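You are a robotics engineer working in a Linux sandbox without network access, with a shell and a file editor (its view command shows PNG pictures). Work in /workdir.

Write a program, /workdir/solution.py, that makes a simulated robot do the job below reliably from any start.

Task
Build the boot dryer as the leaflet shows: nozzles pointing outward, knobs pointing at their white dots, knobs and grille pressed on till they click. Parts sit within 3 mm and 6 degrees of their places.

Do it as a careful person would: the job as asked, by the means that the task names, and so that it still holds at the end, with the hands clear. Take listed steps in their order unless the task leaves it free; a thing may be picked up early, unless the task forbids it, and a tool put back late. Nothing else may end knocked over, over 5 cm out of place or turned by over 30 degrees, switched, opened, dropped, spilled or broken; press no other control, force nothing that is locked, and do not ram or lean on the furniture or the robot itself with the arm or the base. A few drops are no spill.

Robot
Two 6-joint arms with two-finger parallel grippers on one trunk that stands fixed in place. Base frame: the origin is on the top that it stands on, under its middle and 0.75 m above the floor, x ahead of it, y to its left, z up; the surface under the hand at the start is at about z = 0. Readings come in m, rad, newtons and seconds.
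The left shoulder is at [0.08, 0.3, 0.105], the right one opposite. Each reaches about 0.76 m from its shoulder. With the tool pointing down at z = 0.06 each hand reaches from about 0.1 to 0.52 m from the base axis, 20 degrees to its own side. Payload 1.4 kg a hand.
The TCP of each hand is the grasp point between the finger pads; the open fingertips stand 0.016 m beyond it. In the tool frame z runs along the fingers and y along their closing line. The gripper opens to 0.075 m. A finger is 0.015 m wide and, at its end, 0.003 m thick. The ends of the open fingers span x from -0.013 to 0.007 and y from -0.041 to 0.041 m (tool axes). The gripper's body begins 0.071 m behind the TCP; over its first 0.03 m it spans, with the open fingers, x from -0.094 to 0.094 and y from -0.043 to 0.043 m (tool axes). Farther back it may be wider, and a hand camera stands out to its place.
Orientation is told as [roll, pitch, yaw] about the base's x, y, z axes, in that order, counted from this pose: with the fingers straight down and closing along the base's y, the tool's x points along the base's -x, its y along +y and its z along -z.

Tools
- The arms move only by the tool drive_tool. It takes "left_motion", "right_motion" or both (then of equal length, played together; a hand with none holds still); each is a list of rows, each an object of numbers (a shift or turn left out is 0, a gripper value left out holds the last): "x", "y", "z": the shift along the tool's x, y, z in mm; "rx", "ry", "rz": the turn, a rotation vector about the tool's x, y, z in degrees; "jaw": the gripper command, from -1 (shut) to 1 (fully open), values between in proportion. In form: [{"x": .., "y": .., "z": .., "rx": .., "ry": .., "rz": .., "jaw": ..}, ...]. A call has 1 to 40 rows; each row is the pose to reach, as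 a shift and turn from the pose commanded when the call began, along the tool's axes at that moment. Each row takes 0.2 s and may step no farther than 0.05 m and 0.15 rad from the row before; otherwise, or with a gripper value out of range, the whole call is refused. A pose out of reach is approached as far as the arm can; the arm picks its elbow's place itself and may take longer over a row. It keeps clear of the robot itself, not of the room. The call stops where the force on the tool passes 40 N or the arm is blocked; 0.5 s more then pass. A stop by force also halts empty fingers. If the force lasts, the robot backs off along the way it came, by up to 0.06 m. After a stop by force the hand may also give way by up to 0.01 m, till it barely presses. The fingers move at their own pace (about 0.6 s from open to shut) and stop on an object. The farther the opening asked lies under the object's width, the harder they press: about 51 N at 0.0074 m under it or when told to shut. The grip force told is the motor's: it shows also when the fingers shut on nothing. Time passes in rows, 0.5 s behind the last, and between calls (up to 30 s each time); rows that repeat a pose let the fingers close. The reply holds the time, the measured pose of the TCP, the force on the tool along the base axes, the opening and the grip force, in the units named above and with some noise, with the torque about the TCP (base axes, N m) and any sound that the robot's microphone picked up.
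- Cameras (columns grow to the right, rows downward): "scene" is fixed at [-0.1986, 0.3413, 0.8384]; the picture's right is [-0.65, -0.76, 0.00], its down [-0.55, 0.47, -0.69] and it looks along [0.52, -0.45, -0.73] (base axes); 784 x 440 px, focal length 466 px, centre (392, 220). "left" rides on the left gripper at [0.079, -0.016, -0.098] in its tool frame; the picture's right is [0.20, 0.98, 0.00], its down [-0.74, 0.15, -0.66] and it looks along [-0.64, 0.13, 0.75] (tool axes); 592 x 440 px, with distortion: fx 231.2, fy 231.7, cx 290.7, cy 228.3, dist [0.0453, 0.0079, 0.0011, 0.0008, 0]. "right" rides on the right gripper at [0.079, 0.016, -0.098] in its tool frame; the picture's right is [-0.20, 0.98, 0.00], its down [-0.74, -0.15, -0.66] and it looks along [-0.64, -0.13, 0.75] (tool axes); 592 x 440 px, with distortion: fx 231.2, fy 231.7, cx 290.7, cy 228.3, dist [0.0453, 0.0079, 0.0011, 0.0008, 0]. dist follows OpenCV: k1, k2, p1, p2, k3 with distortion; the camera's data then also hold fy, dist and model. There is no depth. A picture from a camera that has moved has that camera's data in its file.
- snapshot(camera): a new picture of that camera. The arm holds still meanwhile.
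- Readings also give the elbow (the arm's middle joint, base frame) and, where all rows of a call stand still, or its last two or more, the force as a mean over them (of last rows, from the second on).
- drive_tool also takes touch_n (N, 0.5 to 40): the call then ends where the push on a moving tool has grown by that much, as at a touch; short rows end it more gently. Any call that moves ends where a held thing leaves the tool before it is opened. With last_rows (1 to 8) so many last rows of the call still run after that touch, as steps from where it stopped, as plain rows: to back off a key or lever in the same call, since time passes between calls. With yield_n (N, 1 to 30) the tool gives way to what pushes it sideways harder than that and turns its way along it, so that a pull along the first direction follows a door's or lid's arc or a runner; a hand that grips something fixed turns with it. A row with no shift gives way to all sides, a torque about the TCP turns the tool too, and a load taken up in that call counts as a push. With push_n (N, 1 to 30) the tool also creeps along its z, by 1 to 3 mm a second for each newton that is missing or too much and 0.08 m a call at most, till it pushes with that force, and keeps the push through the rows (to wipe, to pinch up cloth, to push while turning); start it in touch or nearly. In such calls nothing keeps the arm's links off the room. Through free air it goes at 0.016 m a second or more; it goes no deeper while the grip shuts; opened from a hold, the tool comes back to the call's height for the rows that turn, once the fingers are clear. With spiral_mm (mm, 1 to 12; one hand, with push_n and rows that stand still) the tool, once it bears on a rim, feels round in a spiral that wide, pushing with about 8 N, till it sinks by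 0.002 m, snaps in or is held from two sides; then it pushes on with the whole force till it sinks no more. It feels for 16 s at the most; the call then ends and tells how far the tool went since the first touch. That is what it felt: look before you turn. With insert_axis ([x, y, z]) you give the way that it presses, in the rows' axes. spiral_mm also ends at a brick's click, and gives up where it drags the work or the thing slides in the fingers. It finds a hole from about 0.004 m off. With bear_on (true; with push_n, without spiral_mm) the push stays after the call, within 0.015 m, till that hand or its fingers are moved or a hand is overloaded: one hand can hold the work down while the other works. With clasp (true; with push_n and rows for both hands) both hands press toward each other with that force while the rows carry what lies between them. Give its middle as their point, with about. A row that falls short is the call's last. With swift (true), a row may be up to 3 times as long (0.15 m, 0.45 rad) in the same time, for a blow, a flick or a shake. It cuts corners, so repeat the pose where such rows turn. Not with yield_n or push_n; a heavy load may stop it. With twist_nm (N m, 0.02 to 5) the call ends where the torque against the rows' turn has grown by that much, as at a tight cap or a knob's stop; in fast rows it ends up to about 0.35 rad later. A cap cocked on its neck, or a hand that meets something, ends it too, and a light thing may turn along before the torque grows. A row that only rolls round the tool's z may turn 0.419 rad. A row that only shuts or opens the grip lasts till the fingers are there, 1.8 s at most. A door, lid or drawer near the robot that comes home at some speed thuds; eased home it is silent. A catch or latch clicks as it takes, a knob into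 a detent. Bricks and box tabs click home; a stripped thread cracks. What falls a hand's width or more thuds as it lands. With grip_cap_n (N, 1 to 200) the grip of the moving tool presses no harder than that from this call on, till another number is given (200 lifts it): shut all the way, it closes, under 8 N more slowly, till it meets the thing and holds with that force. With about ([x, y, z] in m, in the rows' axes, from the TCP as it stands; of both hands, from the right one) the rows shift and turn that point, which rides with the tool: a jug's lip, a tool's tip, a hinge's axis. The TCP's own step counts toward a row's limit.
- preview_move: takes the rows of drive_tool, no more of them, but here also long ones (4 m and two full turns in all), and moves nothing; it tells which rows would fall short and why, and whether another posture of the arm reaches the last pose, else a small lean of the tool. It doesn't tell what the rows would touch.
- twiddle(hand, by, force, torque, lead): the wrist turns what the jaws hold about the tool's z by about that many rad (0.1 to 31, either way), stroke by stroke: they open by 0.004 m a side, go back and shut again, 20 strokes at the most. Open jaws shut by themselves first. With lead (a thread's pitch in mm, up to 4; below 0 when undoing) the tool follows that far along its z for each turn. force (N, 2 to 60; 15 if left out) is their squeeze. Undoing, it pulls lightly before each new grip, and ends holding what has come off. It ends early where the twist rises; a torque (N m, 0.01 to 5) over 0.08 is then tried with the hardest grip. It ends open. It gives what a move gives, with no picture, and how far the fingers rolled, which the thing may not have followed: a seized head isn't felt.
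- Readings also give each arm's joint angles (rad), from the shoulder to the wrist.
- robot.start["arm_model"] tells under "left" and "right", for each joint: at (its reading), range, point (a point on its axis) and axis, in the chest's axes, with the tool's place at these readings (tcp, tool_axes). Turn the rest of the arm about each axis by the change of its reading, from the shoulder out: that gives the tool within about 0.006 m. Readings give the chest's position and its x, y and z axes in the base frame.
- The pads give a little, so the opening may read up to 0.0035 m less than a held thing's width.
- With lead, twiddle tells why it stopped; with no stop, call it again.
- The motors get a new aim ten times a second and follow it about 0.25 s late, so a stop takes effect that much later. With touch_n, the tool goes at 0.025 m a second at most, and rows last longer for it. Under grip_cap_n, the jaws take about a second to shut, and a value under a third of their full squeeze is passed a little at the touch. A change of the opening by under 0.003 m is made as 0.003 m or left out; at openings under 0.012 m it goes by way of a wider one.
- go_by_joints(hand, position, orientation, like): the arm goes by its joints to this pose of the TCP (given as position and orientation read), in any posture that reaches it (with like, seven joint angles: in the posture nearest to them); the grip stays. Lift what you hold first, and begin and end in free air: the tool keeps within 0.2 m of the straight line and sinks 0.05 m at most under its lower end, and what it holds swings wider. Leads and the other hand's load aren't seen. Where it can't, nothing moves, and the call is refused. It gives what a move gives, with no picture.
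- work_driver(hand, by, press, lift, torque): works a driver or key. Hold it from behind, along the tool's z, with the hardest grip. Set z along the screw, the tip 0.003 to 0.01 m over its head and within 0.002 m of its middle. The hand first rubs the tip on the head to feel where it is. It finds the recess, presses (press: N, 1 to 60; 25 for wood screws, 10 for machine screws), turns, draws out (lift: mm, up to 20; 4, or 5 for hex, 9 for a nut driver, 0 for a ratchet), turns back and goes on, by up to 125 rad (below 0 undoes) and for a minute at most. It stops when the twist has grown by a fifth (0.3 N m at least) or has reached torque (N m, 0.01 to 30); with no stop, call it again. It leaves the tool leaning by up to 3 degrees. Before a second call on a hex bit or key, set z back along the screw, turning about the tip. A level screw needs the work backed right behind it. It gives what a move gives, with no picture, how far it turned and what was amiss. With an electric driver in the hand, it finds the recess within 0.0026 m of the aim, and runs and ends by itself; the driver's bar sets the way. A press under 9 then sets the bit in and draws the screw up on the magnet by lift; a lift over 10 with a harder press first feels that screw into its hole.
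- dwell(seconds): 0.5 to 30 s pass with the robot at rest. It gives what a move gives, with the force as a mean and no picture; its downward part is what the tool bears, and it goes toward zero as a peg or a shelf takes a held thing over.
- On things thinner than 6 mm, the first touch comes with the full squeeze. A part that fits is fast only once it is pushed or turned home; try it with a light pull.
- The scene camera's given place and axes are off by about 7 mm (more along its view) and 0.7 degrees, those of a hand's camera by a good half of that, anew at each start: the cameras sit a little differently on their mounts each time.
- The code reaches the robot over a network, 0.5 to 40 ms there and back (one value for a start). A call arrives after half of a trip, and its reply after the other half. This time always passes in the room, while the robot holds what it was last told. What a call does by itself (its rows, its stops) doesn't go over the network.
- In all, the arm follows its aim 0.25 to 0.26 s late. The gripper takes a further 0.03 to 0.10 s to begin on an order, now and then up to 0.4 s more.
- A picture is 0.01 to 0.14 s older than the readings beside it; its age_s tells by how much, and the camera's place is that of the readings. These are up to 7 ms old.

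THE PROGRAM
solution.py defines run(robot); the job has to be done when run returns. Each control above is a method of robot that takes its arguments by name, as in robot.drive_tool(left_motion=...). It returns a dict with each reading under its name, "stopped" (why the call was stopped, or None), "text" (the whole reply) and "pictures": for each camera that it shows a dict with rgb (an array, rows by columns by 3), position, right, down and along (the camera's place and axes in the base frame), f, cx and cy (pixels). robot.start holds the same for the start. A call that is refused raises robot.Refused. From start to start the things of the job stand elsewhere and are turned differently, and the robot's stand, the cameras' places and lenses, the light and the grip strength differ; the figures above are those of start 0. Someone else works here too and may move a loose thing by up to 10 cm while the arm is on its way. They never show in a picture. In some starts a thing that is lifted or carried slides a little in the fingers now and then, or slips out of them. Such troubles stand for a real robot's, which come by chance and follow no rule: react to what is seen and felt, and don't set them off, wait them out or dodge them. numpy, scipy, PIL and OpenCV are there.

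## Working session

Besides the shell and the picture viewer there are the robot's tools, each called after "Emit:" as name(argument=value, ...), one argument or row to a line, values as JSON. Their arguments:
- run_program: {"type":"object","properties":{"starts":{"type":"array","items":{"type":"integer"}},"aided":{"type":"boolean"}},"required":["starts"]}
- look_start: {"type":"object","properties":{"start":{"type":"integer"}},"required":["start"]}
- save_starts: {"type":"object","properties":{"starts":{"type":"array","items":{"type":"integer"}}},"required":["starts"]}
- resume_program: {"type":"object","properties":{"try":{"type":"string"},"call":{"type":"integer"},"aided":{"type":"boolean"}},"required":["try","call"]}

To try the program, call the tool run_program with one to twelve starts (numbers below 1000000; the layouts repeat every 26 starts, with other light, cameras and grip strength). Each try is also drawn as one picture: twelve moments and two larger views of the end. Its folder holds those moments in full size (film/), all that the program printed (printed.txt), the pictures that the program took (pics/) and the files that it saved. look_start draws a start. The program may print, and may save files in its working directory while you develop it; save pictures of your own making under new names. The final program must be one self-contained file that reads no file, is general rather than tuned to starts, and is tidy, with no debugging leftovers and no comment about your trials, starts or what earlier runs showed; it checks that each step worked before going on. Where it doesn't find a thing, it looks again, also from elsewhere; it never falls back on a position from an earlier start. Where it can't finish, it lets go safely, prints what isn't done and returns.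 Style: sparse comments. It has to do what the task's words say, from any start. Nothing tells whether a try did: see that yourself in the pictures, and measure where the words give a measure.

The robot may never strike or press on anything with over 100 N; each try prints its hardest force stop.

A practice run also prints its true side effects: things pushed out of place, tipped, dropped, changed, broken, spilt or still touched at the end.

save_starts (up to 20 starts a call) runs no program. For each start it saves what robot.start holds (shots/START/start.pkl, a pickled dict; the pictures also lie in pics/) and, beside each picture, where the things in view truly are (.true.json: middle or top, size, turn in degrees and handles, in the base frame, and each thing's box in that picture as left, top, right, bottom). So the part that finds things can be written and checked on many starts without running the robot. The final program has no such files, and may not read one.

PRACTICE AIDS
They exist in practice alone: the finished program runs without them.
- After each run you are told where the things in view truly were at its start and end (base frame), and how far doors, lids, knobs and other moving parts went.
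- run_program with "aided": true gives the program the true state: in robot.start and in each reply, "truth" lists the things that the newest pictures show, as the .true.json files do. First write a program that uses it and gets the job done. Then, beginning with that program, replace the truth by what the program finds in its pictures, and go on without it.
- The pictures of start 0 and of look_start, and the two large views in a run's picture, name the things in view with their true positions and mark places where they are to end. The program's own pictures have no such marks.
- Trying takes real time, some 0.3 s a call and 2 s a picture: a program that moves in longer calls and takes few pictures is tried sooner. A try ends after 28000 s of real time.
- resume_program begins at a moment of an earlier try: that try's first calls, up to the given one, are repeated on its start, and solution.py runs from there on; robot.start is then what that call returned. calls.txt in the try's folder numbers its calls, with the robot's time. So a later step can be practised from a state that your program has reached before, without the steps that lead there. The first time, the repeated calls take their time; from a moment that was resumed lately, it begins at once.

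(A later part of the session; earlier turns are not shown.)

```bash
cd /workdir; sed -n 178,228p src/10_shapes.py | head -0; grep -n "def cup_shape" -A 45 src/10_shapes.py; cat src/30_calibration.py src/40_arm.py
```

```text
187:def cup_shape(wall=12.9, top=0.1, foot=1.4, inner=27.7, hub=20.16, hole=15.8):
188-    s = Shape()
189-    s.can(30, wall, top, foot, 4, 56)
190-    s.ring(inner, wall, 48, 1)
191-    s.ring(hub, 14, 40, -1)
192-    s.ring(hole, 14, 40, 1)
193-    s.solid(np.r_[circle(16) * hub, circle(16) * hub + 14 * Z])
194-    return s.finish()
195-
196-
197-def grille_shape(r=29.87, height=21.6, top=2.5, foot=0.4, first=24.15, pitch=5.51, width=2.54):
198-    s = Shape()
199-    s.can(r, height, top, foot, 6, 56)
200-    for k in range(3):
201-        s.ring(first - k * pitch, height, 24, 1)
202-        s.ring(first - k * pitch - width, height, 24, -1)
203-    return s.finish()
204-
205-
206-def filter_shape(r=23.9, disc=12.4, top=0.5, foot=2.8, green=20.8, level=12.2, hx=16, hy=3, fin=1):
207-    s = Shape()
208-    s.can(r, disc, top, foot, 3, 48)
209-    s.ring(green, level, 40, 1)
210-    s.box(hx, hy, level, 28, fin, 0.1, fin, 6)
211-    return s.finish()
212-
213-
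214-def cedar_shape(hx=20, hy=6.85, height=45, top=2.7, foot=1, side=0.1):
215-    s = Shape()
216-    s.box(hx, hy, 0, height, top, foot, side, 15)
217-    return s.finish()
218-
219-
220-def knob_shape(r, r1, end, top=2.6, foot=0.2, height=18.5, start=1.6, half=1.75, level=18.2):
221-    s = Shape()
222-    s.can(r, height, top, foot, 6, 32, r1)
223-    for k in (1, -1):
224-        s.segment((start + 1, k * half, level), (end - 1, k * half, level), k * Y, 8, -1, Z)
225-    s.segment((start, -0.5, level), (start, 0.5, level), -X, 1, -1, Z)
226-    return s.finish()
227-
228-
229-def nozzle_shape(spine, mouth, radii=(18.45, 17.2, 20.05, 11.27), collar=32, foot=0.3, r=18.72):
230-    """A collar and a spout that follows a cubic Bezier curve; spine holds x and z of its last three points."""
231-    s = Shape()
232-    s.rod(r, 0, collar, 8)


# ---------------------------------------------------------------- calibration

class Calibration:
    """The dryer's place and all that the readings get wrong, estimated from pictures of the dryer.

    The state holds the dryer's x, y and yaw, the scene camera's error and, for each arm, the error of its
    foot, its joint offsets, the error of its camera's mount, its joints' sag and their backlash.
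    """

    ARM = np.r_[[0.025] * 3, [0.01] * 3, [0.04] * 6, [0.004] * 3, [0.006] * 3,
                0, 0.002, 0.003, 0.01, 0.015, 0, [0.002] * 6] + 1e-6
    START = {'scene': 3, 'left': 9, 'right': 39}
    JITTER = spread_of(0.3 * MM, 0.0015, 0.0015)

    def __init__(self):
        self.x = np.r_[0.3, np.zeros(68)]
        self.cov = np.diag(np.r_[0.1, 0.2, 0.3, [0.007] * 3, [0.01] * 3, self.ARM, self.ARM] ** 2)
        for hand, root in SHOULDER.items():
            self.trust(hand, solve_joints(root, pointing(root[:3, 3] + [0.35, 0, 0.02], 0, 0)), 0.003)
        self.prior = self.x.copy(), self.cov.copy()
        self.samples = []

    def trust(self, hand, q, error):
        """Takes the fingertips' read position at a posture to be right within an error."""
        *frames, tool = chain(SHOULDER[hand], q)
        back, J = inv(tool), np.zeros((3, len(self.x)))
        J[:, self.START[hand]:][:, :12] = np.c_[adjoint(back @ SHOULDER[hand]), joint_twists(back, frames)][:3]
        self.cov -= self.cov @ J.T @ np.linalg.solve(J @ self.cov @ J.T + error ** 2 * np.eye(3), J @ self.cov)

    @property
    def dryer(self):
        return standing(*self.x[:3])

    def terms(self, hand):
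        return self.x[self.START[hand]:][:30].reshape(5, 6)

    def root(self, hand):
        return SHOULDER[hand] @ from_twist(self.terms(hand)[0])

    def mount(self, hand):
        return from_twist(self.terms(hand)[2]) @ MOUNT[hand]

    @staticmethod
    def load(q):
        """Roughly the torque that the arm's weight puts on each joint."""
        upper, fore = q[..., 1], q[..., 1] + q[..., 2]
        hand = fore + q[..., 3]
        wrist = 0.8 * np.sin(hand) + 1.6 * np.sin(hand) * np.cos(q[..., 4])
        elbow = wrist + 5 * np.sin(fore - 0.24)
        none = np.zeros_like(upper)
        return np.stack([none, elbow + 8.4 * np.sin(upper), elbow, wrist, -1.6 * np.cos(hand) * np.sin(q[..., 4]),
                         none], -1)

    def frames(self, hand, q, way=0):
        _, offset, _, sag, lash = self.terms(hand)
        return chain(self.root(hand), q + offset + sag * self.load(q) + lash * way)

    def tool(self, hand, q, way=0):
        return self.frames(hand, q, way)[-1]

    def joints(self, hand, tool):
        """The readings at which the tool truly has this pose."""
        _, offset, _, sag, _ = self.terms(hand)
        q = solve_joints(self.root(hand), tool) - offset
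        return q - sag * self.load(q)

    def camera(self, view):
        """The camera's pose, and the twists of the world in it per unit of each state."""
        J = np.zeros((6, len(self.x)))
        k = self.START[view.camera]
        if view.camera == 'scene':
            J[:, k:k + 6] = -np.eye(6)
            return view.read @ from_twist(self.x[k:k + 6]), J
        frames = self.frames(view.camera, view.q, view.way)
        pose = frames[-1] @ self.mount(view.camera)
        back = inv(pose)
        axes = joint_twists(back, frames)
        J[:, k:k + 30] = -np.hstack([adjoint(back @ self.root(view.camera)), axes, adjoint(back @ frames[-1]),
                                     axes * self.load(view.q), axes * view.way])
        return pose, J

    def expect(self, view, pose, on_dryer=False):
        """A thing's pose in the camera, the derivative of its twist by the state, and the arm's jitter."""
        camera, J = self.camera(view)
        T = inv(camera) @ pose
        J = adjoint(inv(T)) @ J
        if on_dryer:
            J[:, :3] = adjoint(inv(pose) @ shift(self.dryer[:3, 3]))[:, [0, 1, 5]]
        A = adjoint(inv(T) @ shift(0.12 * Z))
        return T, J, A @ self.JITTER @ A.T

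    def doubt(self, hand, q):
        """How unsure the dryer's pose would be in a picture from this posture."""
        _, J, jitter = self.expect(SimpleNamespace(camera=hand, q=q, way=0), self.dryer, True)
        return np.linalg.slogdet(J @ self.cov @ J.T + jitter)[1]

    def add(self, view, measured, information):
        """Takes in the dryer's pose as fitted in a camera's frame."""
        camera = SimpleNamespace(camera=view.camera, read=view.read, q=view.q, way=view.way)
        self.samples.append((camera, measured, information))
        mean, cov = self.prior
        for _ in range(2):
            A = np.linalg.inv(cov)
            b = A @ (mean - self.x)
            for view, measured, information in self.samples:
                T, J, jitter = self.expect(view, self.dryer, True)
                W = information @ np.linalg.inv(np.eye(6) + jitter @ information)
                A, b = A + J.T @ W @ J, b + J.T @ W @ to_twist(inv(T) @ measured)
            self.cov = np.linalg.inv(A)
            self.x = self.x + self.cov @ b

    def loosen(self, distance):
        """Allows for the dryer having slid by about this much."""
        self.cov = self.cov.copy()
        self.cov[:3, :3] += np.diag([1, 1, 25]) * distance ** 2
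        self.prior, self.samples = (self.x.copy(), self.cov.copy()), []


# ---------------------------------------------------------------- motion

OPEN = 0.075
STIFFNESS = np.array([80, 80, 80, 10, 10, 10])
FRICTION = np.array([7, 15, 14, 17, 12, 12]) * 0.001


class Arm:
    """Drives one arm along joint paths, leading each joint by its friction."""

    def __init__(self, robot, hand, calibration):
        self.robot, self.hand, self.calibration = robot, hand, calibration
        self.way = np.zeros(6)
        self.q, self.clicked = None, False
        self.take(robot.start)
        self.aim, self.adrift = self.read, True

    def take(self, reply):
        self.reply = reply
        self.read = shift(reply[self.hand + '_position'])
        self.read[:3, :3] = Rotation.from_euler('xyz', reply[self.hand + '_orientation']).as_matrix() @ DOWN[:3, :3]
        q = solve_joints(SHOULDER[self.hand], self.read)
        if self.q is not None:
            self.way = np.clip(self.way + (q - self.q) / 0.003, -1, 1)
        self.q = q
        self.gap = reply[self.hand + '_finger_gap']
        self.clicked |= 'snap' in reply.get('text', '')

    @property
    def tool(self):
        return self.calibration.tool(self.hand, self.q, self.way)

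    @property
    def lead(self):
        """How far each joint's command is ahead of its reading."""
        return solve_joints(SHOULDER[self.hand], self.aim) - self.q

    def joints(self, tool):
        """The posture for a tool pose, as near as the joints' ranges allow."""
        return in_range(self.hand, self.calibration.joints(self.hand, tool), 0.02)

    def rows(self, poses, gap=None):
        rows = []
        for pose in poses:
            x = to_twist(inv(self.aim) @ pose) / np.repeat([MM, DEG], 3)
            rows.append(dict(zip(('x', 'y', 'z', 'rx', 'ry', 'rz'), x.tolist())))
            if gap is not None:
                rows[-1]['jaw'] = float(np.clip(2 * gap / OPEN - 1, -1, 1))
        return {self.hand + '_motion': rows}

    def drive(self, poses, gap=None, **options):
        """Plays commanded poses; returns why the arm stopped early, if it did."""
        for k in range(0, len(poses), 40):
            part = poses[k:k + 40]
            try:
                self.take(self.robot.drive_tool(**self.rows(part, gap), **options))
            except self.robot.Refused as refusal:
                raise Failed('a move was refused') from refusal
            self.aim = part[-1]
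            if self.reply['stopped']:
                self.aim, self.adrift = self.read, True
                return self.reply['stopped']
        return None

    def anchor(self):
        """Makes the commanded pose known again, with the hand in free air."""
        pose = chain(SHOULDER[self.hand], in_range(self.hand, self.q, 0.01))[-1]
        angles = Rotation.from_matrix((pose @ DOWN)[:3, :3]).as_euler('xyz')
        self.adrift = False
        with suppress(self.robot.Refused):
            self.take(self.robot.go_by_joints(hand=self.hand, position=pose[:3, 3].tolist(),
                                              orientation=angles.tolist()))
            self.aim = pose

    def command(self, path, step, gap=None, **options):
        """Runs the commanded joints through the postures of path, step metres a row."""
        fine = densify(np.r_[[self.q + self.lead], in_range(self.hand, path, 0.004)], 0.01)
        tools = chain(SHOULDER[self.hand], fine)[-1]
        turns = np.arccos(np.clip((np.einsum('nij,nij->n', tools[1:, :3, :3], tools[:-1, :3, :3]) - 1) / 2, -1, 1))
        cost = np.maximum(norm(np.diff(tools[:, :3, 3], axis=0)) / step, turns / min(0.135, 6 * step))
        cost = np.r_[0, np.cumsum(cost + 1e-9)]
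        ease = [0.3, 0.65] if cost[-1] > 4 else []
        steps = np.r_[ease, np.ones(max(1, int(np.ceil(cost[-1] - 2 * sum(ease))))), ease[::-1]]
        marks = np.r_[np.cumsum(steps) / steps.sum(), 1] * cost[-1]
        rows = np.stack([np.interp(marks, cost, column) for column in fine.T], -1)
        return self.drive(chain(SHOULDER[self.hand], rows)[-1], gap, **options)

    def follow(self, path, step=0.035, gap=None, **options):
        """Moves the joints themselves along path."""
        path = densify(np.r_[[self.q], path], 0.02)
        moves = np.diff(path, axis=0)
        moving = np.abs(path - path[0]).max(0) > 0.0012
        lead = FRICTION * np.clip(moves / (0.05 * np.abs(moves).max(1, keepdims=True) + 1e-9), -1, 1) * moving
        return self.command(np.r_[[path[0] + lead[0]], path[1:] + lead], step, gap, **options)

    def line_to(self, tool, step=0.012, **options):
        """Moves the tool straight to a pose."""
        return self.follow(self.joints(straight(self.tool, tool))[1:], step, **options)

    def miss(self, tool, point):
        """The way from a point that rides with the tool to where that pose would put it."""
        return (apply(tool, point[None]) - apply(self.tool, point[None]))[0]

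    def settle(self, tool, point, within, tries=5):
        """Steps till the point misses by no more than a distance, or by twice that in height."""
        for _ in range(tries):
            askew = norm(to_twist(inv(tool) @ self.tool)[3:])
            if norm(self.miss(tool, point) * [1, 1, 0.5]) < within and askew < DEG:
                return True
            error = self.joints(tool) - self.joints(self.tool)
            way = np.sign(error) * (np.abs(error) > 0.0008)
            keep = (way == 0) | (way * self.lead > 0.6 * FRICTION)
            lead = np.where(keep, self.lead, 0.9 * way * FRICTION).clip(-2 * FRICTION, 2 * FRICTION)
            if np.isnan(error).any() or self.command([self.q + error * np.abs(way) + lead], 0.015):
                break
        return False

    def press(self, point, force):
        """Bears straight down with a point that rides with the tool, then lets up."""
        *frames, tool = self.calibration.frames(self.hand, self.q)
        lead = -force * joint_twists(shift(-apply(tool, point[None])[0]), frames)[2] / STIFFNESS
        self.command([self.q + lead + np.clip(5 * lead, -FRICTION, FRICTION)], 0.006)
        self.command([self.q], 0.012)

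    def check(self, tools):
        """Makes sure that the robot would let the hand go through these poses."""
        poses = chain(SHOULDER[self.hand], self.joints(np.array(tools)))[-1]
        if np.isnan(poses).any() or 'fall short' in self.robot.preview_move(**self.rows(poses))['text']:
            raise Failed('the hand would come too near the robot')

    def jaws(self, gap):
        self.drive([self.aim] * 2, gap)


def densify(path, step):
    if np.isnan(path).any():
        raise Failed('a pose is out of reach')
    pieces = [np.linspace(a, b, int(np.abs(b - a).max() / step) + 2)[1:] for a, b in zip(path, path[1:])]
    return np.concatenate([path[:1]] + pieces)


def straight(a, b, step=0.008):
    x = to_twist(inv(a) @ b)
    n = int(max(norm(x[:3]) / step, norm(x[3:]) / (6 * step))) + 2
    return np.array([a @ from_twist(x * k) for k in np.linspace(0, 1, n)])
```

```bash
cd /workdir; cat src/50_space.py src/60_parts.py
```

```text
# ---------------------------------------------------------------- free space

def finger_balls(gap):
    """Balls (x, y, z, radius) that fill the fingers, in the tool frame."""
    balls = []
    for z in (14, 7, -2, -14, -29, -46, -62):
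        r = min(1.7 + 0.145 * (16 - z), 11)
        near, far = 7.3 - 0.05 * z - r, max(1.02 * z - 18, -68) + r
        for x in np.linspace(near, far, 2 + int((near - far) / (2 * r + 6))):
            balls += [(x, side * (gap / MM / 2 + r), z, r) for side in (1, -1)]
    return np.array(balls) * MM


def hand_balls(hand, gap):
    y = MOUNT[hand][1, 3] / MM
    palm = [(x, k, -90, 20) for x in (-8, -42, -76) for k in (-30, 0, 30)]
    camera = [(82, y, -101, 21), (56, y, -112, 12), (32, y, -118, 14)]
    return np.r_[finger_balls(gap), np.array(palm + camera + [(-44, 0, -130, 38)]) * MM]


ARM_BALLS = {1: [(0, 0, 130, 45), (0, 0, 200, 45)],
             2: [(0, 0, 0, 52), (-55, 0, 20, 48), (-60, 0, 80, 42), (-60, 0, 135, 40), (-60, 0, 190, 40)],
             3: [(0, 0, 0, 54), (-58, 0, 66, 46)], 4: [(0, 0, 0, 40)]}
TABLE = slab([-2, -2, -1], [2, 2, 0])
STAND = [post(0 * Z, 0.036 * Z, 0.037), post([0.02, 0, 0.05], [-0.25, 0, 0.75], 0.012)]
for y in (0.3, -0.3):
    STAND += [slab([0.038, y - 0.09, 0], [0.082, y + 0.09, 0.043]), post([0.063, y, 0], [0.063, y, 0.123], 0.044)]
KEEP_OFF = 0.017
TALLEST = 0.105


class Space:
    """The room that one arm has among a set of blocks, with its jaws at a gap and perhaps holding points."""

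    def __init__(self, calibration, hand, blocks, gap, held=np.zeros((0, 3)), keep_off=KEEP_OFF):
        self.calibration, self.hand, self.blocks, self.keep_off = calibration, hand, blocks, keep_off
        self.tool_balls = np.r_[hand_balls(hand, gap), np.c_[held, np.zeros(len(held))]]

    def balls(self, frames):
        groups = [(frames[k], np.array(balls) * MM) for k, balls in ARM_BALLS.items()] + [(frames[-1], self.tool_balls)]
        return (np.concatenate([apply(T, balls[:, :3]) for T, balls in groups], -2),
                np.concatenate([balls[:, 3] for _, balls in groups]))

    def clearance(self, q):
        """Room to the blocks, and to where the robot, going by its readings, stops short of its stand or arm."""
        centres, radii = self.balls(self.calibration.frames(self.hand, q))
        room = (distance(self.blocks, centres) - radii).min(-1)
        centres, _ = self.balls(chain(SHOULDER[self.hand], q))
        stand = (distance(STAND, centres[..., 2:, :], 0.1) - radii[2:]).min(-1)
        bulky = centres[..., np.isin(radii, (0.020, 0.021)), None, :]
        own = (norm(bulky - centres[..., None, :7, :]) - radii[:7] - 0.015).min((-1, -2))
        return np.minimum(room, np.minimum(stand, own) - self.keep_off)

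    def height(self, q):
        """How far the hand and its load are over the table."""
        tool = self.calibration.tool(self.hand, q)
        return (apply(tool, self.tool_balls[:, :3])[..., 2] - self.tool_balls[:, 3]).min(-1)

    def route(self, start, goal):
        """Postures from start to goal with free straight joint moves between them, high over the table."""
        ends = np.array([start, goal])
        tools, rooms, heights = self.calibration.tool(self.hand, ends), self.clearance(ends), self.height(ends)
        lifted = self.calibration.joints(self.hand, shift(np.arange(1, 7)[:, None, None] * 0.025 * Z) @ tools)
        lifted = np.where(np.isnan(lifted), ends, in_range(self.hand, lifted, 0.05))
        rng = np.random.default_rng(0)

        def free(q):
            away = self.calibration.tool(self.hand, q)[:, None, :3, 3] - tools[:, :3, 3]
            high = self.height(q) > np.minimum(TALLEST, (heights - 0.01 + 0.6 * norm(away[..., :2])).min(1))
            inside = joint_room(self.hand, q) > min(0.04, joint_room(self.hand, ends).min() - 0.001)
            return high & inside & (self.clearance(q) > np.minimum(margin, (rooms - 0.002 + 0.1 * norm(away)).min(1)))

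        for margin in (0.018, 0.013, 0.008):
            path = find_way(ends, lifted, free, rng)
            if path is not None:
                return cut_corners(path, free)
        raise Failed('there is no free path')


def free_part(a, b, free):
    """The postures on the line from a to b up to the first that isn't free, and whether that is all of it."""
    line = densify(np.array([a, b]), 0.03)
    for k in range(1, len(line), 12):
        good = free(line[k:k + 12])
        if not good.all():
            return line[:k + good.argmin()], False
    return line, True


def find_way(ends, hints, free, rng):
    """Grows a tree of free moves from each end, first toward the hints, till the two meet."""
    trees = [[[end]] for end in ends]

    def grow(tree, target):
        branch = min(tree, key=lambda branch: norm((branch[-1] - target) * [1, 1, 0.8, 0.5, 0.4, 0.25]))
        line, whole = free_part(branch[-1], target, free)
        if whole or len(line) > 4:
            branch = branch + [line[-1 if whole else -3]]
            tree.append(branch)
        return branch, whole

    for k in range(600):
        side = k % 2
        target = trees[side][rng.integers(len(trees[side]))][-1] + rng.normal(0, 0.6, 6) * rng.random() - [0, 0.1, 0, 0, 0, 0]
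        known = len(trees[side])
        near, _ = grow(trees[side], hints[k // 2, side] if k < 2 * len(hints) else target)
        if len(trees[side]) > known:
            far, met = grow(trees[1 - side], near[-1])
            if met:
                return np.array(near + far[-2::-1])[::1 - 2 * side]
    return None


def cut_corners(path, free):
    """The postures after the first on a shorter way along a free path."""
    for _ in range(2):
        dense, kept = densify(path, 0.25), [0]
        while kept[-1] < len(dense) - 1:
            ahead = range(len(dense) - 1, kept[-1] + 1, -1)
            kept.append(next((k for k in ahead if free_part(dense[kept[-1]], dense[k], free)[1]), kept[-1] + 1))
        path = dense[kept[::-1]]
    return path[1:]


# ---------------------------------------------------------------- the parts and the leaflet's steps

AZIMUTHS, TILTS = np.meshgrid(np.arange(36) * 10 * DEG, np.arange(-29, 31) * 6 * DEG, indexing='ij')


class Hold:
    """The grips, by azimuth and tilt, that pinch a part across a width at a point (mm) in its x-z plane.

    Flat faces take the azimuth `facing` or its opposite, within a tolerance (degrees).
    A rough hold only serves to move the part about on the table.
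    """

    def __init__(self, shape, width, height, facing=0, tolerance=90, x=0, rough=False):
        self.width, self.point, self.rough = width * MM, np.array([x, 0, height]) * MM, rough
        top = shape.corners[:, 2].max()
        self.opening = min(OPEN, self.width + 0.026)
        self.parting = OPEN if top > 0.06 else min(OPEN, self.width + 0.014)
        self.pad = (0.012 if height < 20 else 0.008) * Z
        self.grips = pointing(np.tile(self.point, AZIMUTHS.shape + (1,)), AZIMUTHS, TILTS) @ shift(-self.pad)
        balls = hand_balls('left', self.width)
        room = distance(shape.blocks, apply(self.grips, balls[:, :3])) - balls[:, 3]
        self.allowed = (room > np.where(balls[:, 2] < -0.07, 0.013, -0.002)).all(-1)
        self.standing = (apply(self.grips, balls[:, :3])[..., 2] - balls[:, 3]).min(-1) > 0.001
        self.depth = top - self.point[2] + 0.012
        askew = np.abs(wrap(AZIMUTHS - facing * DEG, np.pi))
        self.allowed &= askew < (tolerance + 1) * DEG
        self.cost = 0.008 * np.abs(TILTS - 12 * DEG) + (0.02 * askew if tolerance < 90 else 0)


class Kind:
    """A sort of part; turns tells how many of its yaws, in steps of ten degrees, look alike."""

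    def __init__(self, name, shape, colour, turns, *holds, clicks=False, swivels=False):
        self.name, self.shape, self.colour, self.turns = name, shape, colour, turns
        shape.colour = colour
        self.holds, self.clicks, self.swivels = [Hold(shape, *hold) for hold in holds], clicks, swivels
        self.rests = [np.eye(4)]
        self.inside, around = shape.probes(0.72), shape.probes(1, 0.016)
        self.around = around[distance(shape.blocks, around) > 0.012]

    def yaws(self, rest):
        """The headings at which the part looks different in a rest."""
        turns = self.turns if abs(rest[2, 2]) > 0.9 else 1
        return np.arange(0, 359 / turns, 15) * DEG

    def like(self, old, new):
        """A new pose, with the old one's turn about the part's axis where that doesn't show."""
        return new @ turn(2, -heading(inv(old) @ new)) if self.turns == 36 else new

    def spun(self, pose):
        """A pose turned about the part's own axis, in steps through all its different looks."""
        return pose @ turn(2, self.yaws(np.eye(4)))


BOOT_SHAPE = nozzle_shape([(3.37, 51), (11.1, 63.5), (40.05, 86.05)], 0)
SHOE_SHAPE = nozzle_shape([(3.53, 45.2), (9.3, 53.4), (34.4, 69.7)], 8.8)

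CEDAR = Kind('cedar block', cedar_shape(), 'brown', 2, (40, 38, 90, 30), (14, 38, 0, 0, 0, True))
FILTER = Kind('filter', filter_shape(), 'green', 2, (6, 19.9, 0, 0), (47.6, 8))
GRILLE = Kind('grille', grille_shape(), 'white', 36, (59.6, 12), clicks=True)
HEAT_KNOB = Kind('heat knob', knob_shape(14.3, 13.2, 12.8), 'red', 1, (28.8, 10), clicks=True)
TIMER_KNOB = Kind('timer knob', knob_shape(16.9, 16.1, 15.3), 'black', 1, (34, 10), clicks=True)
CUP = Kind('drip cup', cup_shape(), 'blue', 36, (60, 8))
TUBE = Kind('air tube', tube_shape(94.7, 19.1, 18.2), 'white', 36, (38, 50))
EXTENSION = Kind('extension', tube_shape(72, 18.8, 18.7), 'blue', 36, (38, 32))
BOOT = Kind('boot nozzle', BOOT_SHAPE, 'black', 1, (37.5, 20), (36, 40, 0, 40, 2), swivels=True)
SHOE = Kind('shoe nozzle', SHOE_SHAPE, 'orange', 1, (37.5, 22), (37.5, 12), swivels=True)


@dataclass(eq=False)
class Part:
    kind: Kind
    pose: np.ndarray
    place: 'Place' = None

    @property
    def blocks(self):
        return self.kind.shape.blocks_at(self.pose)


@dataclass(eq=False)
class Place:
    """Where a part belongs in the dryer's frame, and the height of its foot as it starts to go on."""
    kind: Kind
    x: float
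    y: float
    seat: float
    entry: float
    yaw: float = 0.0
    below: 'Place' = None
    part: Part = None
    tries: int = 0
    sound: bool = False
    done: bool = False

    @property
    def depth(self):
        return (self.entry - self.seat) * MM

    def pose(self):
        return standing(self.x * MM, self.y * MM, self.yaw, self.seat * MM)


def leaflet_steps():
    left = np.pi / 2
    cups = [Place(CUP, x, y, DECK, SPIGOT_TOP) for x, y in SPIGOTS]
    tubes = [Place(TUBE, cup.x, cup.y, DECK + 14, SPIGOT_TOP, below=cup) for cup in cups]

    def on(kind, below, shoulder):
        seat = below.seat + shoulder
        return Place(kind, below.x, below.y, seat, seat + 20, np.sign(below.y) * left, below)

    extensions = [on(EXTENSION, tube, 75) for tube in tubes[:2]]
    well = Place(FILTER, WELL_X, 0, 38, 56, left)
    return [[Place(CEDAR, SLOT_X, 0, 28.5, DECK, left), well],
            [Place(GRILLE, WELL_X, 0, DECK, 58, below=well)],
            [Place(HEAT_KNOB, HEAT_X, 0, DECK, 57, left), Place(TIMER_KNOB, TIMER_X, 0, DECK, 57, left)],
            cups, tubes, extensions,
            [on(BOOT, extension, 52) for extension in extensions],
            [on(SHOE, tube, 75) for tube in tubes[2:]]]
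```

```bash
cd /workdir; cat src/65_scene.py src/70_finding.py
```

```text
# ---------------------------------------------------------------- planning

PARKED = np.array([0, -0.7, 1.75, 1.15, 0, 0])
LOOK_HEIGHT = 0.13


def backed_off(tools, by, level=False):
    """Tool poses drawn back, half way between straight up and along the fingers, or else nearly level."""
    away = np.cross(Z, tools[..., :3, 1]) + 0.1 * Z if level else unit(Z - tools[..., :3, 2])
    return shift(away * np.asarray(by)[..., None]) @ tools


def overlook(tools, level=False):
    return backed_off(tools, np.maximum(1.05 * (LOOK_HEIGHT - tools[..., 2, 3]), 0.06), level)


def raised(tools, rise):
    return shift(rise * Z) @ tools


@dataclass
class Move:
    """One carry of a part: the arm, its grip, and the pose to reach, on the table or in the dryer's frame."""
    score: float
    part: Part
    hand: str
    hold: Hold
    grip: np.ndarray
    target: np.ndarray
    place: Place = None
    held: np.ndarray = None
    gripped: np.ndarray = None


def best_of(moves):
    return max((move for move in moves if move and move.score > 0), key=lambda move: move.score, default=None)


def merit(hold, take, give):
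    """Favours room at both ends and upright fingers."""
    least = np.minimum(take, give)
    return np.where(least > 0.002, 0.06 + least.clip(None, 0.015) + 0.2 * (take + give) - hold.cost, -1)


class Planner:
    """Knows what stands where, and chooses grips that have room both at the start and at the goal."""

    def __init__(self, calibration, arms):
        self.calibration, self.arms = calibration, arms
        self.steps, self.parts, self.room, self.leaflet = leaflet_steps(), [], {}, None
        self.banned = {hand: [] for hand in arms}
        self.keep_off, self.swivel = KEEP_OFF, False
        self.rng = np.random.default_rng(0)

    def open_places(self):
        return [place for step in self.steps for place in step if not place.done]

    def bulk(self, hand, q):
        return Space(self.calibration, hand, [], OPEN).balls(self.calibration.frames(hand, q))

    def blocks(self, hand, without=(), other_parked=True):
        """Everything but the table and the dryer."""
        other = next(arm for arm in self.arms.values() if arm.hand != hand)
        centres, radii = self.bulk(other.hand, PARKED if other_parked else other.q)
        blocks = [slab(centre - r, centre + r, r) for centre, r in zip(centres, radii) if r > 0.01]
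        return sum([part.blocks for part in self.parts if part not in without] + list(self.room.values()), blocks)

    def space(self, hand, gap, part=None, held=None):
        """The free space of a hand that holds part at pose held in the tool frame, or nothing."""
        probes = np.zeros((0, 3)) if held is None else apply(held, part.kind.shape.probes())
        blocks = self.blocks(hand, [part], False) + DRYER.blocks_at(self.calibration.dryer) + [TABLE]
        return Space(self.calibration, hand, blocks, gap, probes)

    def rate(self, hand, hold, gap, blocks, floor, tools, wanted, lifts, level=False):
        """The least room, among blocks and to the joints' limits, as each wanted tool pose is raised or left."""
        arm, balls = self.arms[hand], hand_balls(hand, gap)
        height = (tools[..., 2, :3] @ balls[:, :3].T - balls[:, 3]).min(-1) + tools[..., 2, 3] - floor
        wanted = wanted & (height > -0.002)
        for tool in self.banned[hand]:
            wanted &= norm(((tools - tool) * [1, 1, 1, 15]).reshape(wanted.shape + (-1,))) > 0.3
        tools, score = tools[wanted], np.full(wanted.shape, -1.0)
        postures = [arm.joints(raised(tools, lift)) for lift in lifts]
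        room = np.min([(joint_room(hand, q) - 0.035) / 6 for q in postures], 0)
        room[room < -0.002] = -1
        room = np.minimum(room, np.maximum(1.5 * height, 6 * height - 0.006)[wanted])
        ways_out = [backed_off(tools, 0.025, level), backed_off(tools, 0.045, level), overlook(tools, level)]
        for away in ways_out + [raised(tools, 0.04)] * (floor == 0):
            postures.append(arm.joints(away))
            way = (self.calibration.tool(hand, postures[-1]) - tools)[:, :3, 3]
            slips_off = (np.abs((way * tools[:, :3, 1]).sum(1)) < (gap - hold.width) / 2 - 0.003) | (way[:, 2] > hold.depth)
            meant = (away - tools)[:, :3, 3]
            room[~(slips_off & ((way * meant).sum(1) > 0.4 * norm(meant) ** 2))] = -1
        space = Space(self.calibration, hand, blocks, gap, keep_off=self.keep_off)
        for q in postures:
            live = room > -0.005
            room[live] = np.minimum(room[live], space.clearance(q[live]))
        score[wanted] = room
        return score

    def rate_on_table(self, hand, hold, tools, wanted, *without):
        blocks = self.blocks(hand, without) + DRYER.blocks_at(self.calibration.dryer)
        return self.rate(hand, hold, hold.opening, blocks, 0, tools, wanted & (tools[..., 2, 2] < -0.4), [0])

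    def rate_on_dryer(self, hand, hold, tools, wanted, place, *without, levels=(False, True)):
        dryer = self.calibration.dryer
        blocks = self.blocks(hand, [*without, place.below and place.below.part])
        blocks += [block for block in DRYER.blocks_at(dryer)[2:] if norm((block[0] - dryer @ place.pose())[:2, 3]) > MM]
        wanted = wanted & (tools[..., 2, 0] < 0.3) & (tools[..., 2, 2] < 0.2)
        lifts = [0] if place.part else [0, place.depth, place.depth + 0.016]
        return np.max([self.rate(hand, hold, hold.parting, blocks, DECK * MM, tools, wanted, lifts, level)
                       for level in levels if place.kind.swivels or not level], 0)

    def room_at(self, move, tool, place, levels=(False, True)):
        if place:
            return self.rate_on_dryer(move.hand, move.hold, tool[None], True, place, move.part, levels=levels)[0]
        return self.rate_on_table(move.hand, move.hold, tool[None], True, move.part)[0]

    def leaves_level(self, move, tool):
        """Whether the hand had better come to and leave a seated nozzle on the level."""
        place = move.part.place
        if not place or not place.kind.swivels:
            return False
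        return self.room_at(move, tool, place, [False]) < min(0.006, self.room_at(move, tool, place, [True]))

    def retarget(self, move):
        """Turns the goal to the nearest yaw that will do and has room for the grip as it really is."""
        kind = move.part.kind
        angles = wrap(np.linspace(0, 2 * np.pi, 36 if kind.swivels else kind.turns, endpoint=False))
        tools = self.calibration.dryer @ move.target @ turn(2, angles) @ inv(move.held)
        room = self.rate_on_dryer(move.hand, move.hold, tools, True, move.place, move.part)
        if room.max() < -0.003:
            raise Failed(f'the {kind.name} has shifted too far in the fingers')
        enough = 0.001 if kind.swivels else 0.008
        move.target = move.target @ turn(2, angles[np.argmax(room.clip(None, enough) - 0.002 * np.abs(angles))])

    def rate_take(self, hand, hold, part, *without):
        """Scores of the grips on a loose part; low where the camera would not see it."""
        tools = part.pose @ hold.grips
        score = self.rate_on_table(hand, hold, tools, hold.allowed, part, *without)
        good = score > 0.003
        eyes = (np.array([overlook(tools[good]), backed_off(tools[good], 0.037)]) @ MOUNT[hand])[..., :3, 3]
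        rays = between(apply(part.pose, hold.point[None]), eyes, 10)
        hidden = distance(self.blocks(hand, [part, *without]), rays).min((0, 1)) < 0.003
        score[good] = np.where(hidden, 0.003, score[good])
        return score

    def rate_give(self, hand, hold, place):
        """Scores of the grips at a place, each for the best of the yaws that will do, and those yaws."""
        swivel = self.swivel and place.kind.swivels
        tools = self.calibration.dryer @ place.pose() @ hold.grips
        score = self.rate_on_dryer(hand, hold, tools, (hold.allowed | swivel) & (not hold.rough), place)
        steps = np.arange(-17, 19) if swivel else np.arange(0, 36, 36 // place.kind.turns)
        rolled = np.array([np.roll(score, -k, 0) for k in steps])
        if swivel:
            rolled = rolled.clip(None, 0.015) * (1 - np.abs(steps) / 24)[:, None, None]
        return np.where(hold.allowed, rolled.max(0), -1), steps[rolled.argmax(0)] * 10 * DEG

    def direct(self, parts, places):
        """Pairs the parts with the places; gives the easiest move of the best pairing, or None."""
        moves = {}
        for hand, hold in itertools.product(self.arms, places[0].kind.holds):
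            takes = {part: self.rate_take(hand, hold, part) for part in parts}
            for place in places if any(take.max() > 0 for take in takes.values()) else ():
                give, yaws = self.rate_give(hand, hold, place)
                for part, take in takes.items():
                    score = merit(hold, take, give)
                    k = np.unravel_index(score.argmax(), score.shape)
                    move = Move(score[k], part, hand, hold, hold.grips[k], place.pose() @ turn(2, yaws[k]), place)
                    moves[part, place] = best_of([move, moves.get((part, place))])
        orders = itertools.permutations(places + [None] * (len(parts) - len(places)))
        pairings = [list(filter(None, map(moves.get, zip(parts, order)))) for order in orders]
        return best_of(max(pairings, key=lambda pairing: sum(move.score for move in pairing)))

    def reseat(self, place):
        """The move that turns a part on its seat the farthest toward its proper yaw."""
        dryer, part, moves = self.calibration.dryer, place.part, []
        off = wrap(heading(dryer @ place.pose()) - heading(part.pose), 2 * np.pi / place.kind.turns)
        start = inv(dryer) @ standing(*(dryer @ place.pose())[:2, 3], heading(part.pose), place.seat * MM)
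        for hand, hold in itertools.product(self.arms, place.kind.holds):
            score = self.rate_on_dryer(hand, hold, dryer @ start @ hold.grips, not hold.rough, place, part)
            least = np.where(hold.allowed, score, -1)
            for k in range(1, int(abs(off) / DEG / 10) + 2):
                least = np.minimum(least, np.roll(score, -k * int(np.sign(off)), 0))
                best = merit(hold, least, least)
                target = start @ turn(2, np.clip(off, -10 * k * DEG, 10 * k * DEG))
                moves.append(Move(best.max() * k, part, hand, hold, hold.grips[best == best.max()][0], target, place))
        return best_of(moves)

    def free_spots(self, part, count):
        """Upright poses on the table with room all round."""
        size = np.abs(part.kind.shape.corners[:, :2]).max()
        spots = self.rng.uniform(self.bounds[0] + [0.1, 0.07, 0.012], self.bounds[1] - [0.1, 0.07, -0.012], (4000, 3))
        blocks = self.blocks('left', [part]) + STAND + DRYER.blocks_at(self.calibration.dryer)
        spots = spots[distance(blocks, spots, 0.1) > size + 0.025][:count]
        return shift(spots * [1, 1, 0]) @ turn(2, self.rng.uniform(-np.pi, np.pi, len(spots)))

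    def at_spots(self, hand, hold, score, spots, part):
        """For each spot the best of some grips that have this score elsewhere, and the room at both ends."""
        best = np.where(hold.standing, merit(hold, score, score), -1).ravel()
        good = np.flatnonzero(best > 0)
        if not len(good) or not len(spots):
            return np.full(len(spots), -1.0), spots
        good = good[np.argsort(self.rng.uniform(0, 0.01, len(good)) - best[good])[:12]]
        grips = hold.grips.reshape(-1, 4, 4)[good]
        there = self.rate_on_table(hand, hold, spots[:, None] @ grips, True, part)
        both = np.minimum(there, score.ravel()[good]) + 0.1 * there
        return both.max(1), grips[both.argmax(1)]

    def relay(self, part, places, spots=None):
        """The best move of a part to a free spot from which it can go straight to one of the places, if any."""
        options = list(itertools.product(self.arms, part.kind.holds))
        takes = [self.rate_take(hand, hold, part) for hand, hold in options]
        if np.max(takes) < 0.002:
            return None
        spots = self.free_spots(part, 600) if spots is None else spots
        gives = [np.max([self.rate_give(hand, hold, place)[0] for place in places], 0) for hand, hold in options]
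        onward = np.max([self.at_spots(*option, give, spots, part)[0] for option, give in zip(options, gives)], 0)
        spots, onward, moves = spots[onward > 0.007], onward[onward > 0.007], []
        for (hand, hold), take in zip(options, takes) if len(spots) else ():
            score, grips = self.at_spots(hand, hold, take, spots, part)
            way = norm(spots[:, :3, 3] - part.pose[:3, 3])
            score = np.where(score > 0.002, np.minimum(score, onward) + 0.3 * (score + onward) + 0.01 * (1.5 - way), -1)
            moves.append(Move(score.max(), part, hand, hold, grips[score.argmax()], spots[score.argmax()]))
        return best_of(moves)

    def unblock(self, part):
        """The best move of a neighbour that keeps the fingers from a part."""
        near = [other for other in self.parts
                if other is not part and not other.place and norm((other.pose - part.pose)[:3, 3]) < 0.17]
        options = list(itertools.product(self.arms, part.kind.holds))

        def room(*group):
            return max(self.rate_take(*option, part, *group).max() for option in options)

        groups = [*itertools.combinations(near, 1), *itertools.combinations(near, 2)] if room() < 0.004 else []
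        for other in (other for group in groups if room(*group) > 0.004 for other in group):
            spots = self.free_spots(other, 800)
            spots = spots[norm(spots[:, :3, 3] - part.pose[:3, 3]) > 0.18]
            move = self.relay(other, [place for place in self.open_places() if place.kind is other.kind], spots)
            if move:
                return move
        return None

    def options(self, places):
        """Moves toward filling these places, the simplest first; None where a way is shut."""
        for place in places:
            if place.part:
                yield self.reseat(place)
        places = [place for place in places if not place.part]
        for kind in dict.fromkeys(place.kind for place in places):
            parts = [part for part in self.parts if part.kind is kind and not part.place]
            free = [place for place in places if place.kind is kind]
            if kind.swivels:
                self.swivel = False
                free = [min(free, key=lambda place: sum((self.rate_give(hand, kind.holds[0], place)[0] > 0).sum()
                                                        for hand in self.arms))]
            for self.swivel in (False, True)[:1 + kind.swivels]:
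                yield self.direct(parts, free)
                yield best_of(self.relay(part, free) for part in parts)
            self.swivel = True
            yield best_of(self.unblock(part) for part in parts)

    def choose(self, places):
        """The next move; failing that with less room to the robot, and then also of those that went wrong."""
        for _ in range(1 + any(self.banned.values())):
            for self.keep_off in (KEEP_OFF, KEEP_OFF - 0.005, KEEP_OFF - 0.012):
                for move in filter(None, self.options(places)):
                    return move
            self.banned = {hand: [] for hand in self.arms}
        return None


# ---------------------------------------------------------------- finding things

CELL = 0.005
FLOOR = grid(np.arange(-0.1, 0.9, CELL), np.arange(-1, 0.9, CELL), [0.0])[:, :, 0]


def worth(colour):
    """What each label tells about a point being inside a thing of this colour."""
    table = np.zeros(len(LABEL), np.float32)
    table[[LABEL['wood'], LABEL[colour]]] = -2, 1
    return table


def table_bounds(views):
    """The lowest and the highest corner of the table top."""
    wood = np.any([view.lookup(view.labels, FLOOR, LABEL['unseen']) == LABEL['wood'] for view in views], 0)
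    cells = FLOOR[cv2.morphologyEx(wood.astype(np.uint8), cv2.MORPH_OPEN, np.ones((7, 7))) > 0]
    if len(cells) < 2000:
        raise Failed('the table is not in sight')
    low, high = np.percentile(cells, [0.1, 99.9], 0)
    return np.array([low, np.maximum(high, SHOULDER['left'][:3, 3] * Y + 0.05 * Y)])


def likeliest(views, colour, points, places, bias=0):
    """Of many places (x, y, yaw) of a big thing, the one where its points show its colour best."""
    poses = shift(places * [1, 1, 0]) @ turn(2, places[:, 2])
    points = apply(poses, points)
    score = sum(worth(colour)[view.lookup(view.labels, points, LABEL['unseen'])].mean(1) for view in views)
    return poses[np.argmax(score / len(views) + bias)]


def dryer_by_colour(view, guess, doubt):
    steps = np.linspace(-1, 1, 31) * min(3 * doubt, 0.25)
    places = grid(steps, steps, np.arange(-5, 6) * min(7 * DEG, doubt)).reshape(-1, 3)
    deck = grid(np.linspace(-110, 110, 6), np.linspace(-125, 125, 6), [DECK]).reshape(-1, 3) * MM
    bias = -0.03 * (norm(places[:, :2]) / doubt) ** 2
    return likeliest([view], 'black', deck, places + [*guess[:2, 3], heading(guess)], bias)


def find_leaflet(views, dryer):
    """The leaflet stands at the front of the bright patch behind the dryer where no wood shows."""
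    x, y = dryer[:2, 3]
    places = grid(x + np.arange(0.1, 0.36, 0.008), y + np.arange(-0.25, 0.25, 0.01), np.arange(-2, 3) * 4 * DEG)
    places = places.reshape(-1, 3)
    face = apply(LEAFLET.blocks[0][0], grid([-1], np.linspace(-0.97, 0.97, 11), [-0.97, -0.8, -0.5]).reshape(-1, 3)
                 * LEAFLET.blocks[0][1])
    pose = likeliest(views, 'white', face, places, -2 * places[:, 0])
    sights = [(view, inv(view.pose), [(DRYER, inv(view.pose) @ dryer)]) for view in views]
    return fit(LEAFLET, pose, spread_of([0.015, 0.015, 0.001], 0.003, 0.05), sights, (14, 10, 6, 4, 3))


class Evidence:
    """For each colour, how well the pictures agree that a point over the table is in an unknown thing."""

    LEVEL = 0.01

    def __init__(self, views, bounds, known):
        """known lists the shape, the pose and the colours of things that are accounted for."""
        self.low = bounds[0] + [0, 0, self.LEVEL / 2]
        axes = [np.arange(a, b, CELL) for a, b in zip(*bounds[:, :2])] + [np.arange(self.low[2], 0.1, self.LEVEL)]
        self.points = grid(*axes)
        self.votes = np.zeros((len(LABEL),) + self.points.shape[:3], np.float32)
        for view in views:
            labels = view.labels.copy()
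            for shape, pose, colours in known:
                outline = np.zeros_like(labels)
                view.paint(outline, shape, inv(view.pose) @ pose, 1)
                outline = cv2.dilate(outline, np.ones((5, 5), np.uint8)) > 0
                labels[outline & np.isin(labels, [LABEL[colour] for colour in colours])] = LABEL['unseen']
            weight = 1 / (0.5 + (norm(self.points[:, :, :1] - view.pose[:3, 3]) / 0.35) ** 2)
            seen = view.lookup(labels, self.points, LABEL['unseen'])
            for label, votes in enumerate(self.votes[:-1]):
                votes += weight * (seen == label)

    def peaks(self, kind, rests, count, blocks):
        """The best few poses for a part in any of its rests: its colour within it and free air round it."""
        total = self.votes.sum(0) + 0.3
        coloured = np.tensordot(worth(kind.colour), self.votes, 1) / total
        empty = np.minimum((4 * self.votes[LABEL['wood']] + 0.3) / total - 1, 0)
        nx, ny, nz = total.shape
        poses = [turn(2, yaw) @ rest for rest in rests for yaw in kind.yaws(rest)]
        scores = np.zeros((len(poses), nx, ny), np.float32)
        for volume, probes in ((coloured, kind.inside), (empty, kind.around)):
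            volume = np.pad(volume, ((24, 24), (24, 24), (0, 0)), 'edge')
            for score, pose in zip(scores, poses):
                cells = np.rint(apply(pose, probes) / [CELL, CELL, self.LEVEL] + [24, 24, -0.5]).astype(int)
                cells = cells[(cells[:, 2] >= 0) & (cells[:, 2] < nz)]
                for i, j, k in cells:
                    score += volume[i:i + nx, j:j + ny, k] / len(cells)
        floor, found = self.points[:, :, 0], []
        best = np.where(distance(blocks, floor) > 0.012, scores.max(0), -3)
        for _ in range(count):
            i, j = np.unravel_index(best.argmax(), best.shape)
            found.append((best[i, j], shift(floor[i, j] * [1, 1, 0]) @ poses[scores[:, i, j].argmax()]))
            best[norm(floor - floor[i, j]) < 0.035] = -3
        return found


def shown_share(view, shape, T, blockers):
    """The share of a shape's edges that nothing hides and that lie in the picture."""
    eye = inv(T)[:3, 3]
    points, _, _, shown = shape.edges(eye)
    return len(visible_edges(view, shape, T, blockers)[0]) / (1 + (~shape.hides(eye, points[shown])).sum())


def confirm(shape, poses, views, others):
    """The best of some poses, fitted to the pictures that show it largest, and the share of edges that match."""
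    middle, sights = apply(poses[0], shape.middle[None]), []
    for view in sorted(views, key=lambda view: norm(middle[0] - view.pose[:3, 3]) / view.focal[0]):
        if len(sights) < 4 and view.lookup(view.free, middle, 0)[0]:
            blockers = [(other, inv(view.pose) @ there) for other, there in others]
            if shown_share(view, shape, inv(view.pose) @ poses[0], blockers) > 0.35:
                sights.append((view, inv(view.pose), blockers))
    if not sights:
        return poses[0], 0
    trials = [[fit(shape, pose, on_table(pose, 0.004, 0.15), [sight], (6, 4, 3, 2)) for sight in sights] for pose in poses]
    fits = max(trials, key=lambda fits: sum(found.score for found in fits))
    twist = np.average([to_twist(inv(fits[0].pose) @ found.pose) for found in fits], 0,
                       [found.hits * found.share ** 2 + 1e-6 for found in fits])
    return fits[0].pose @ from_twist(twist), np.mean(sorted(found.share for found in fits)[-2:])


def on_table(pose, position, yaw):
    """The spread of a thing that may have slid and turned on the table."""
    A = adjoint(inv(pose) @ shift(pose[:3, 3]))
    return A @ spread_of([position, position, 0.0012], 0.003, yaw) @ A.T
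```

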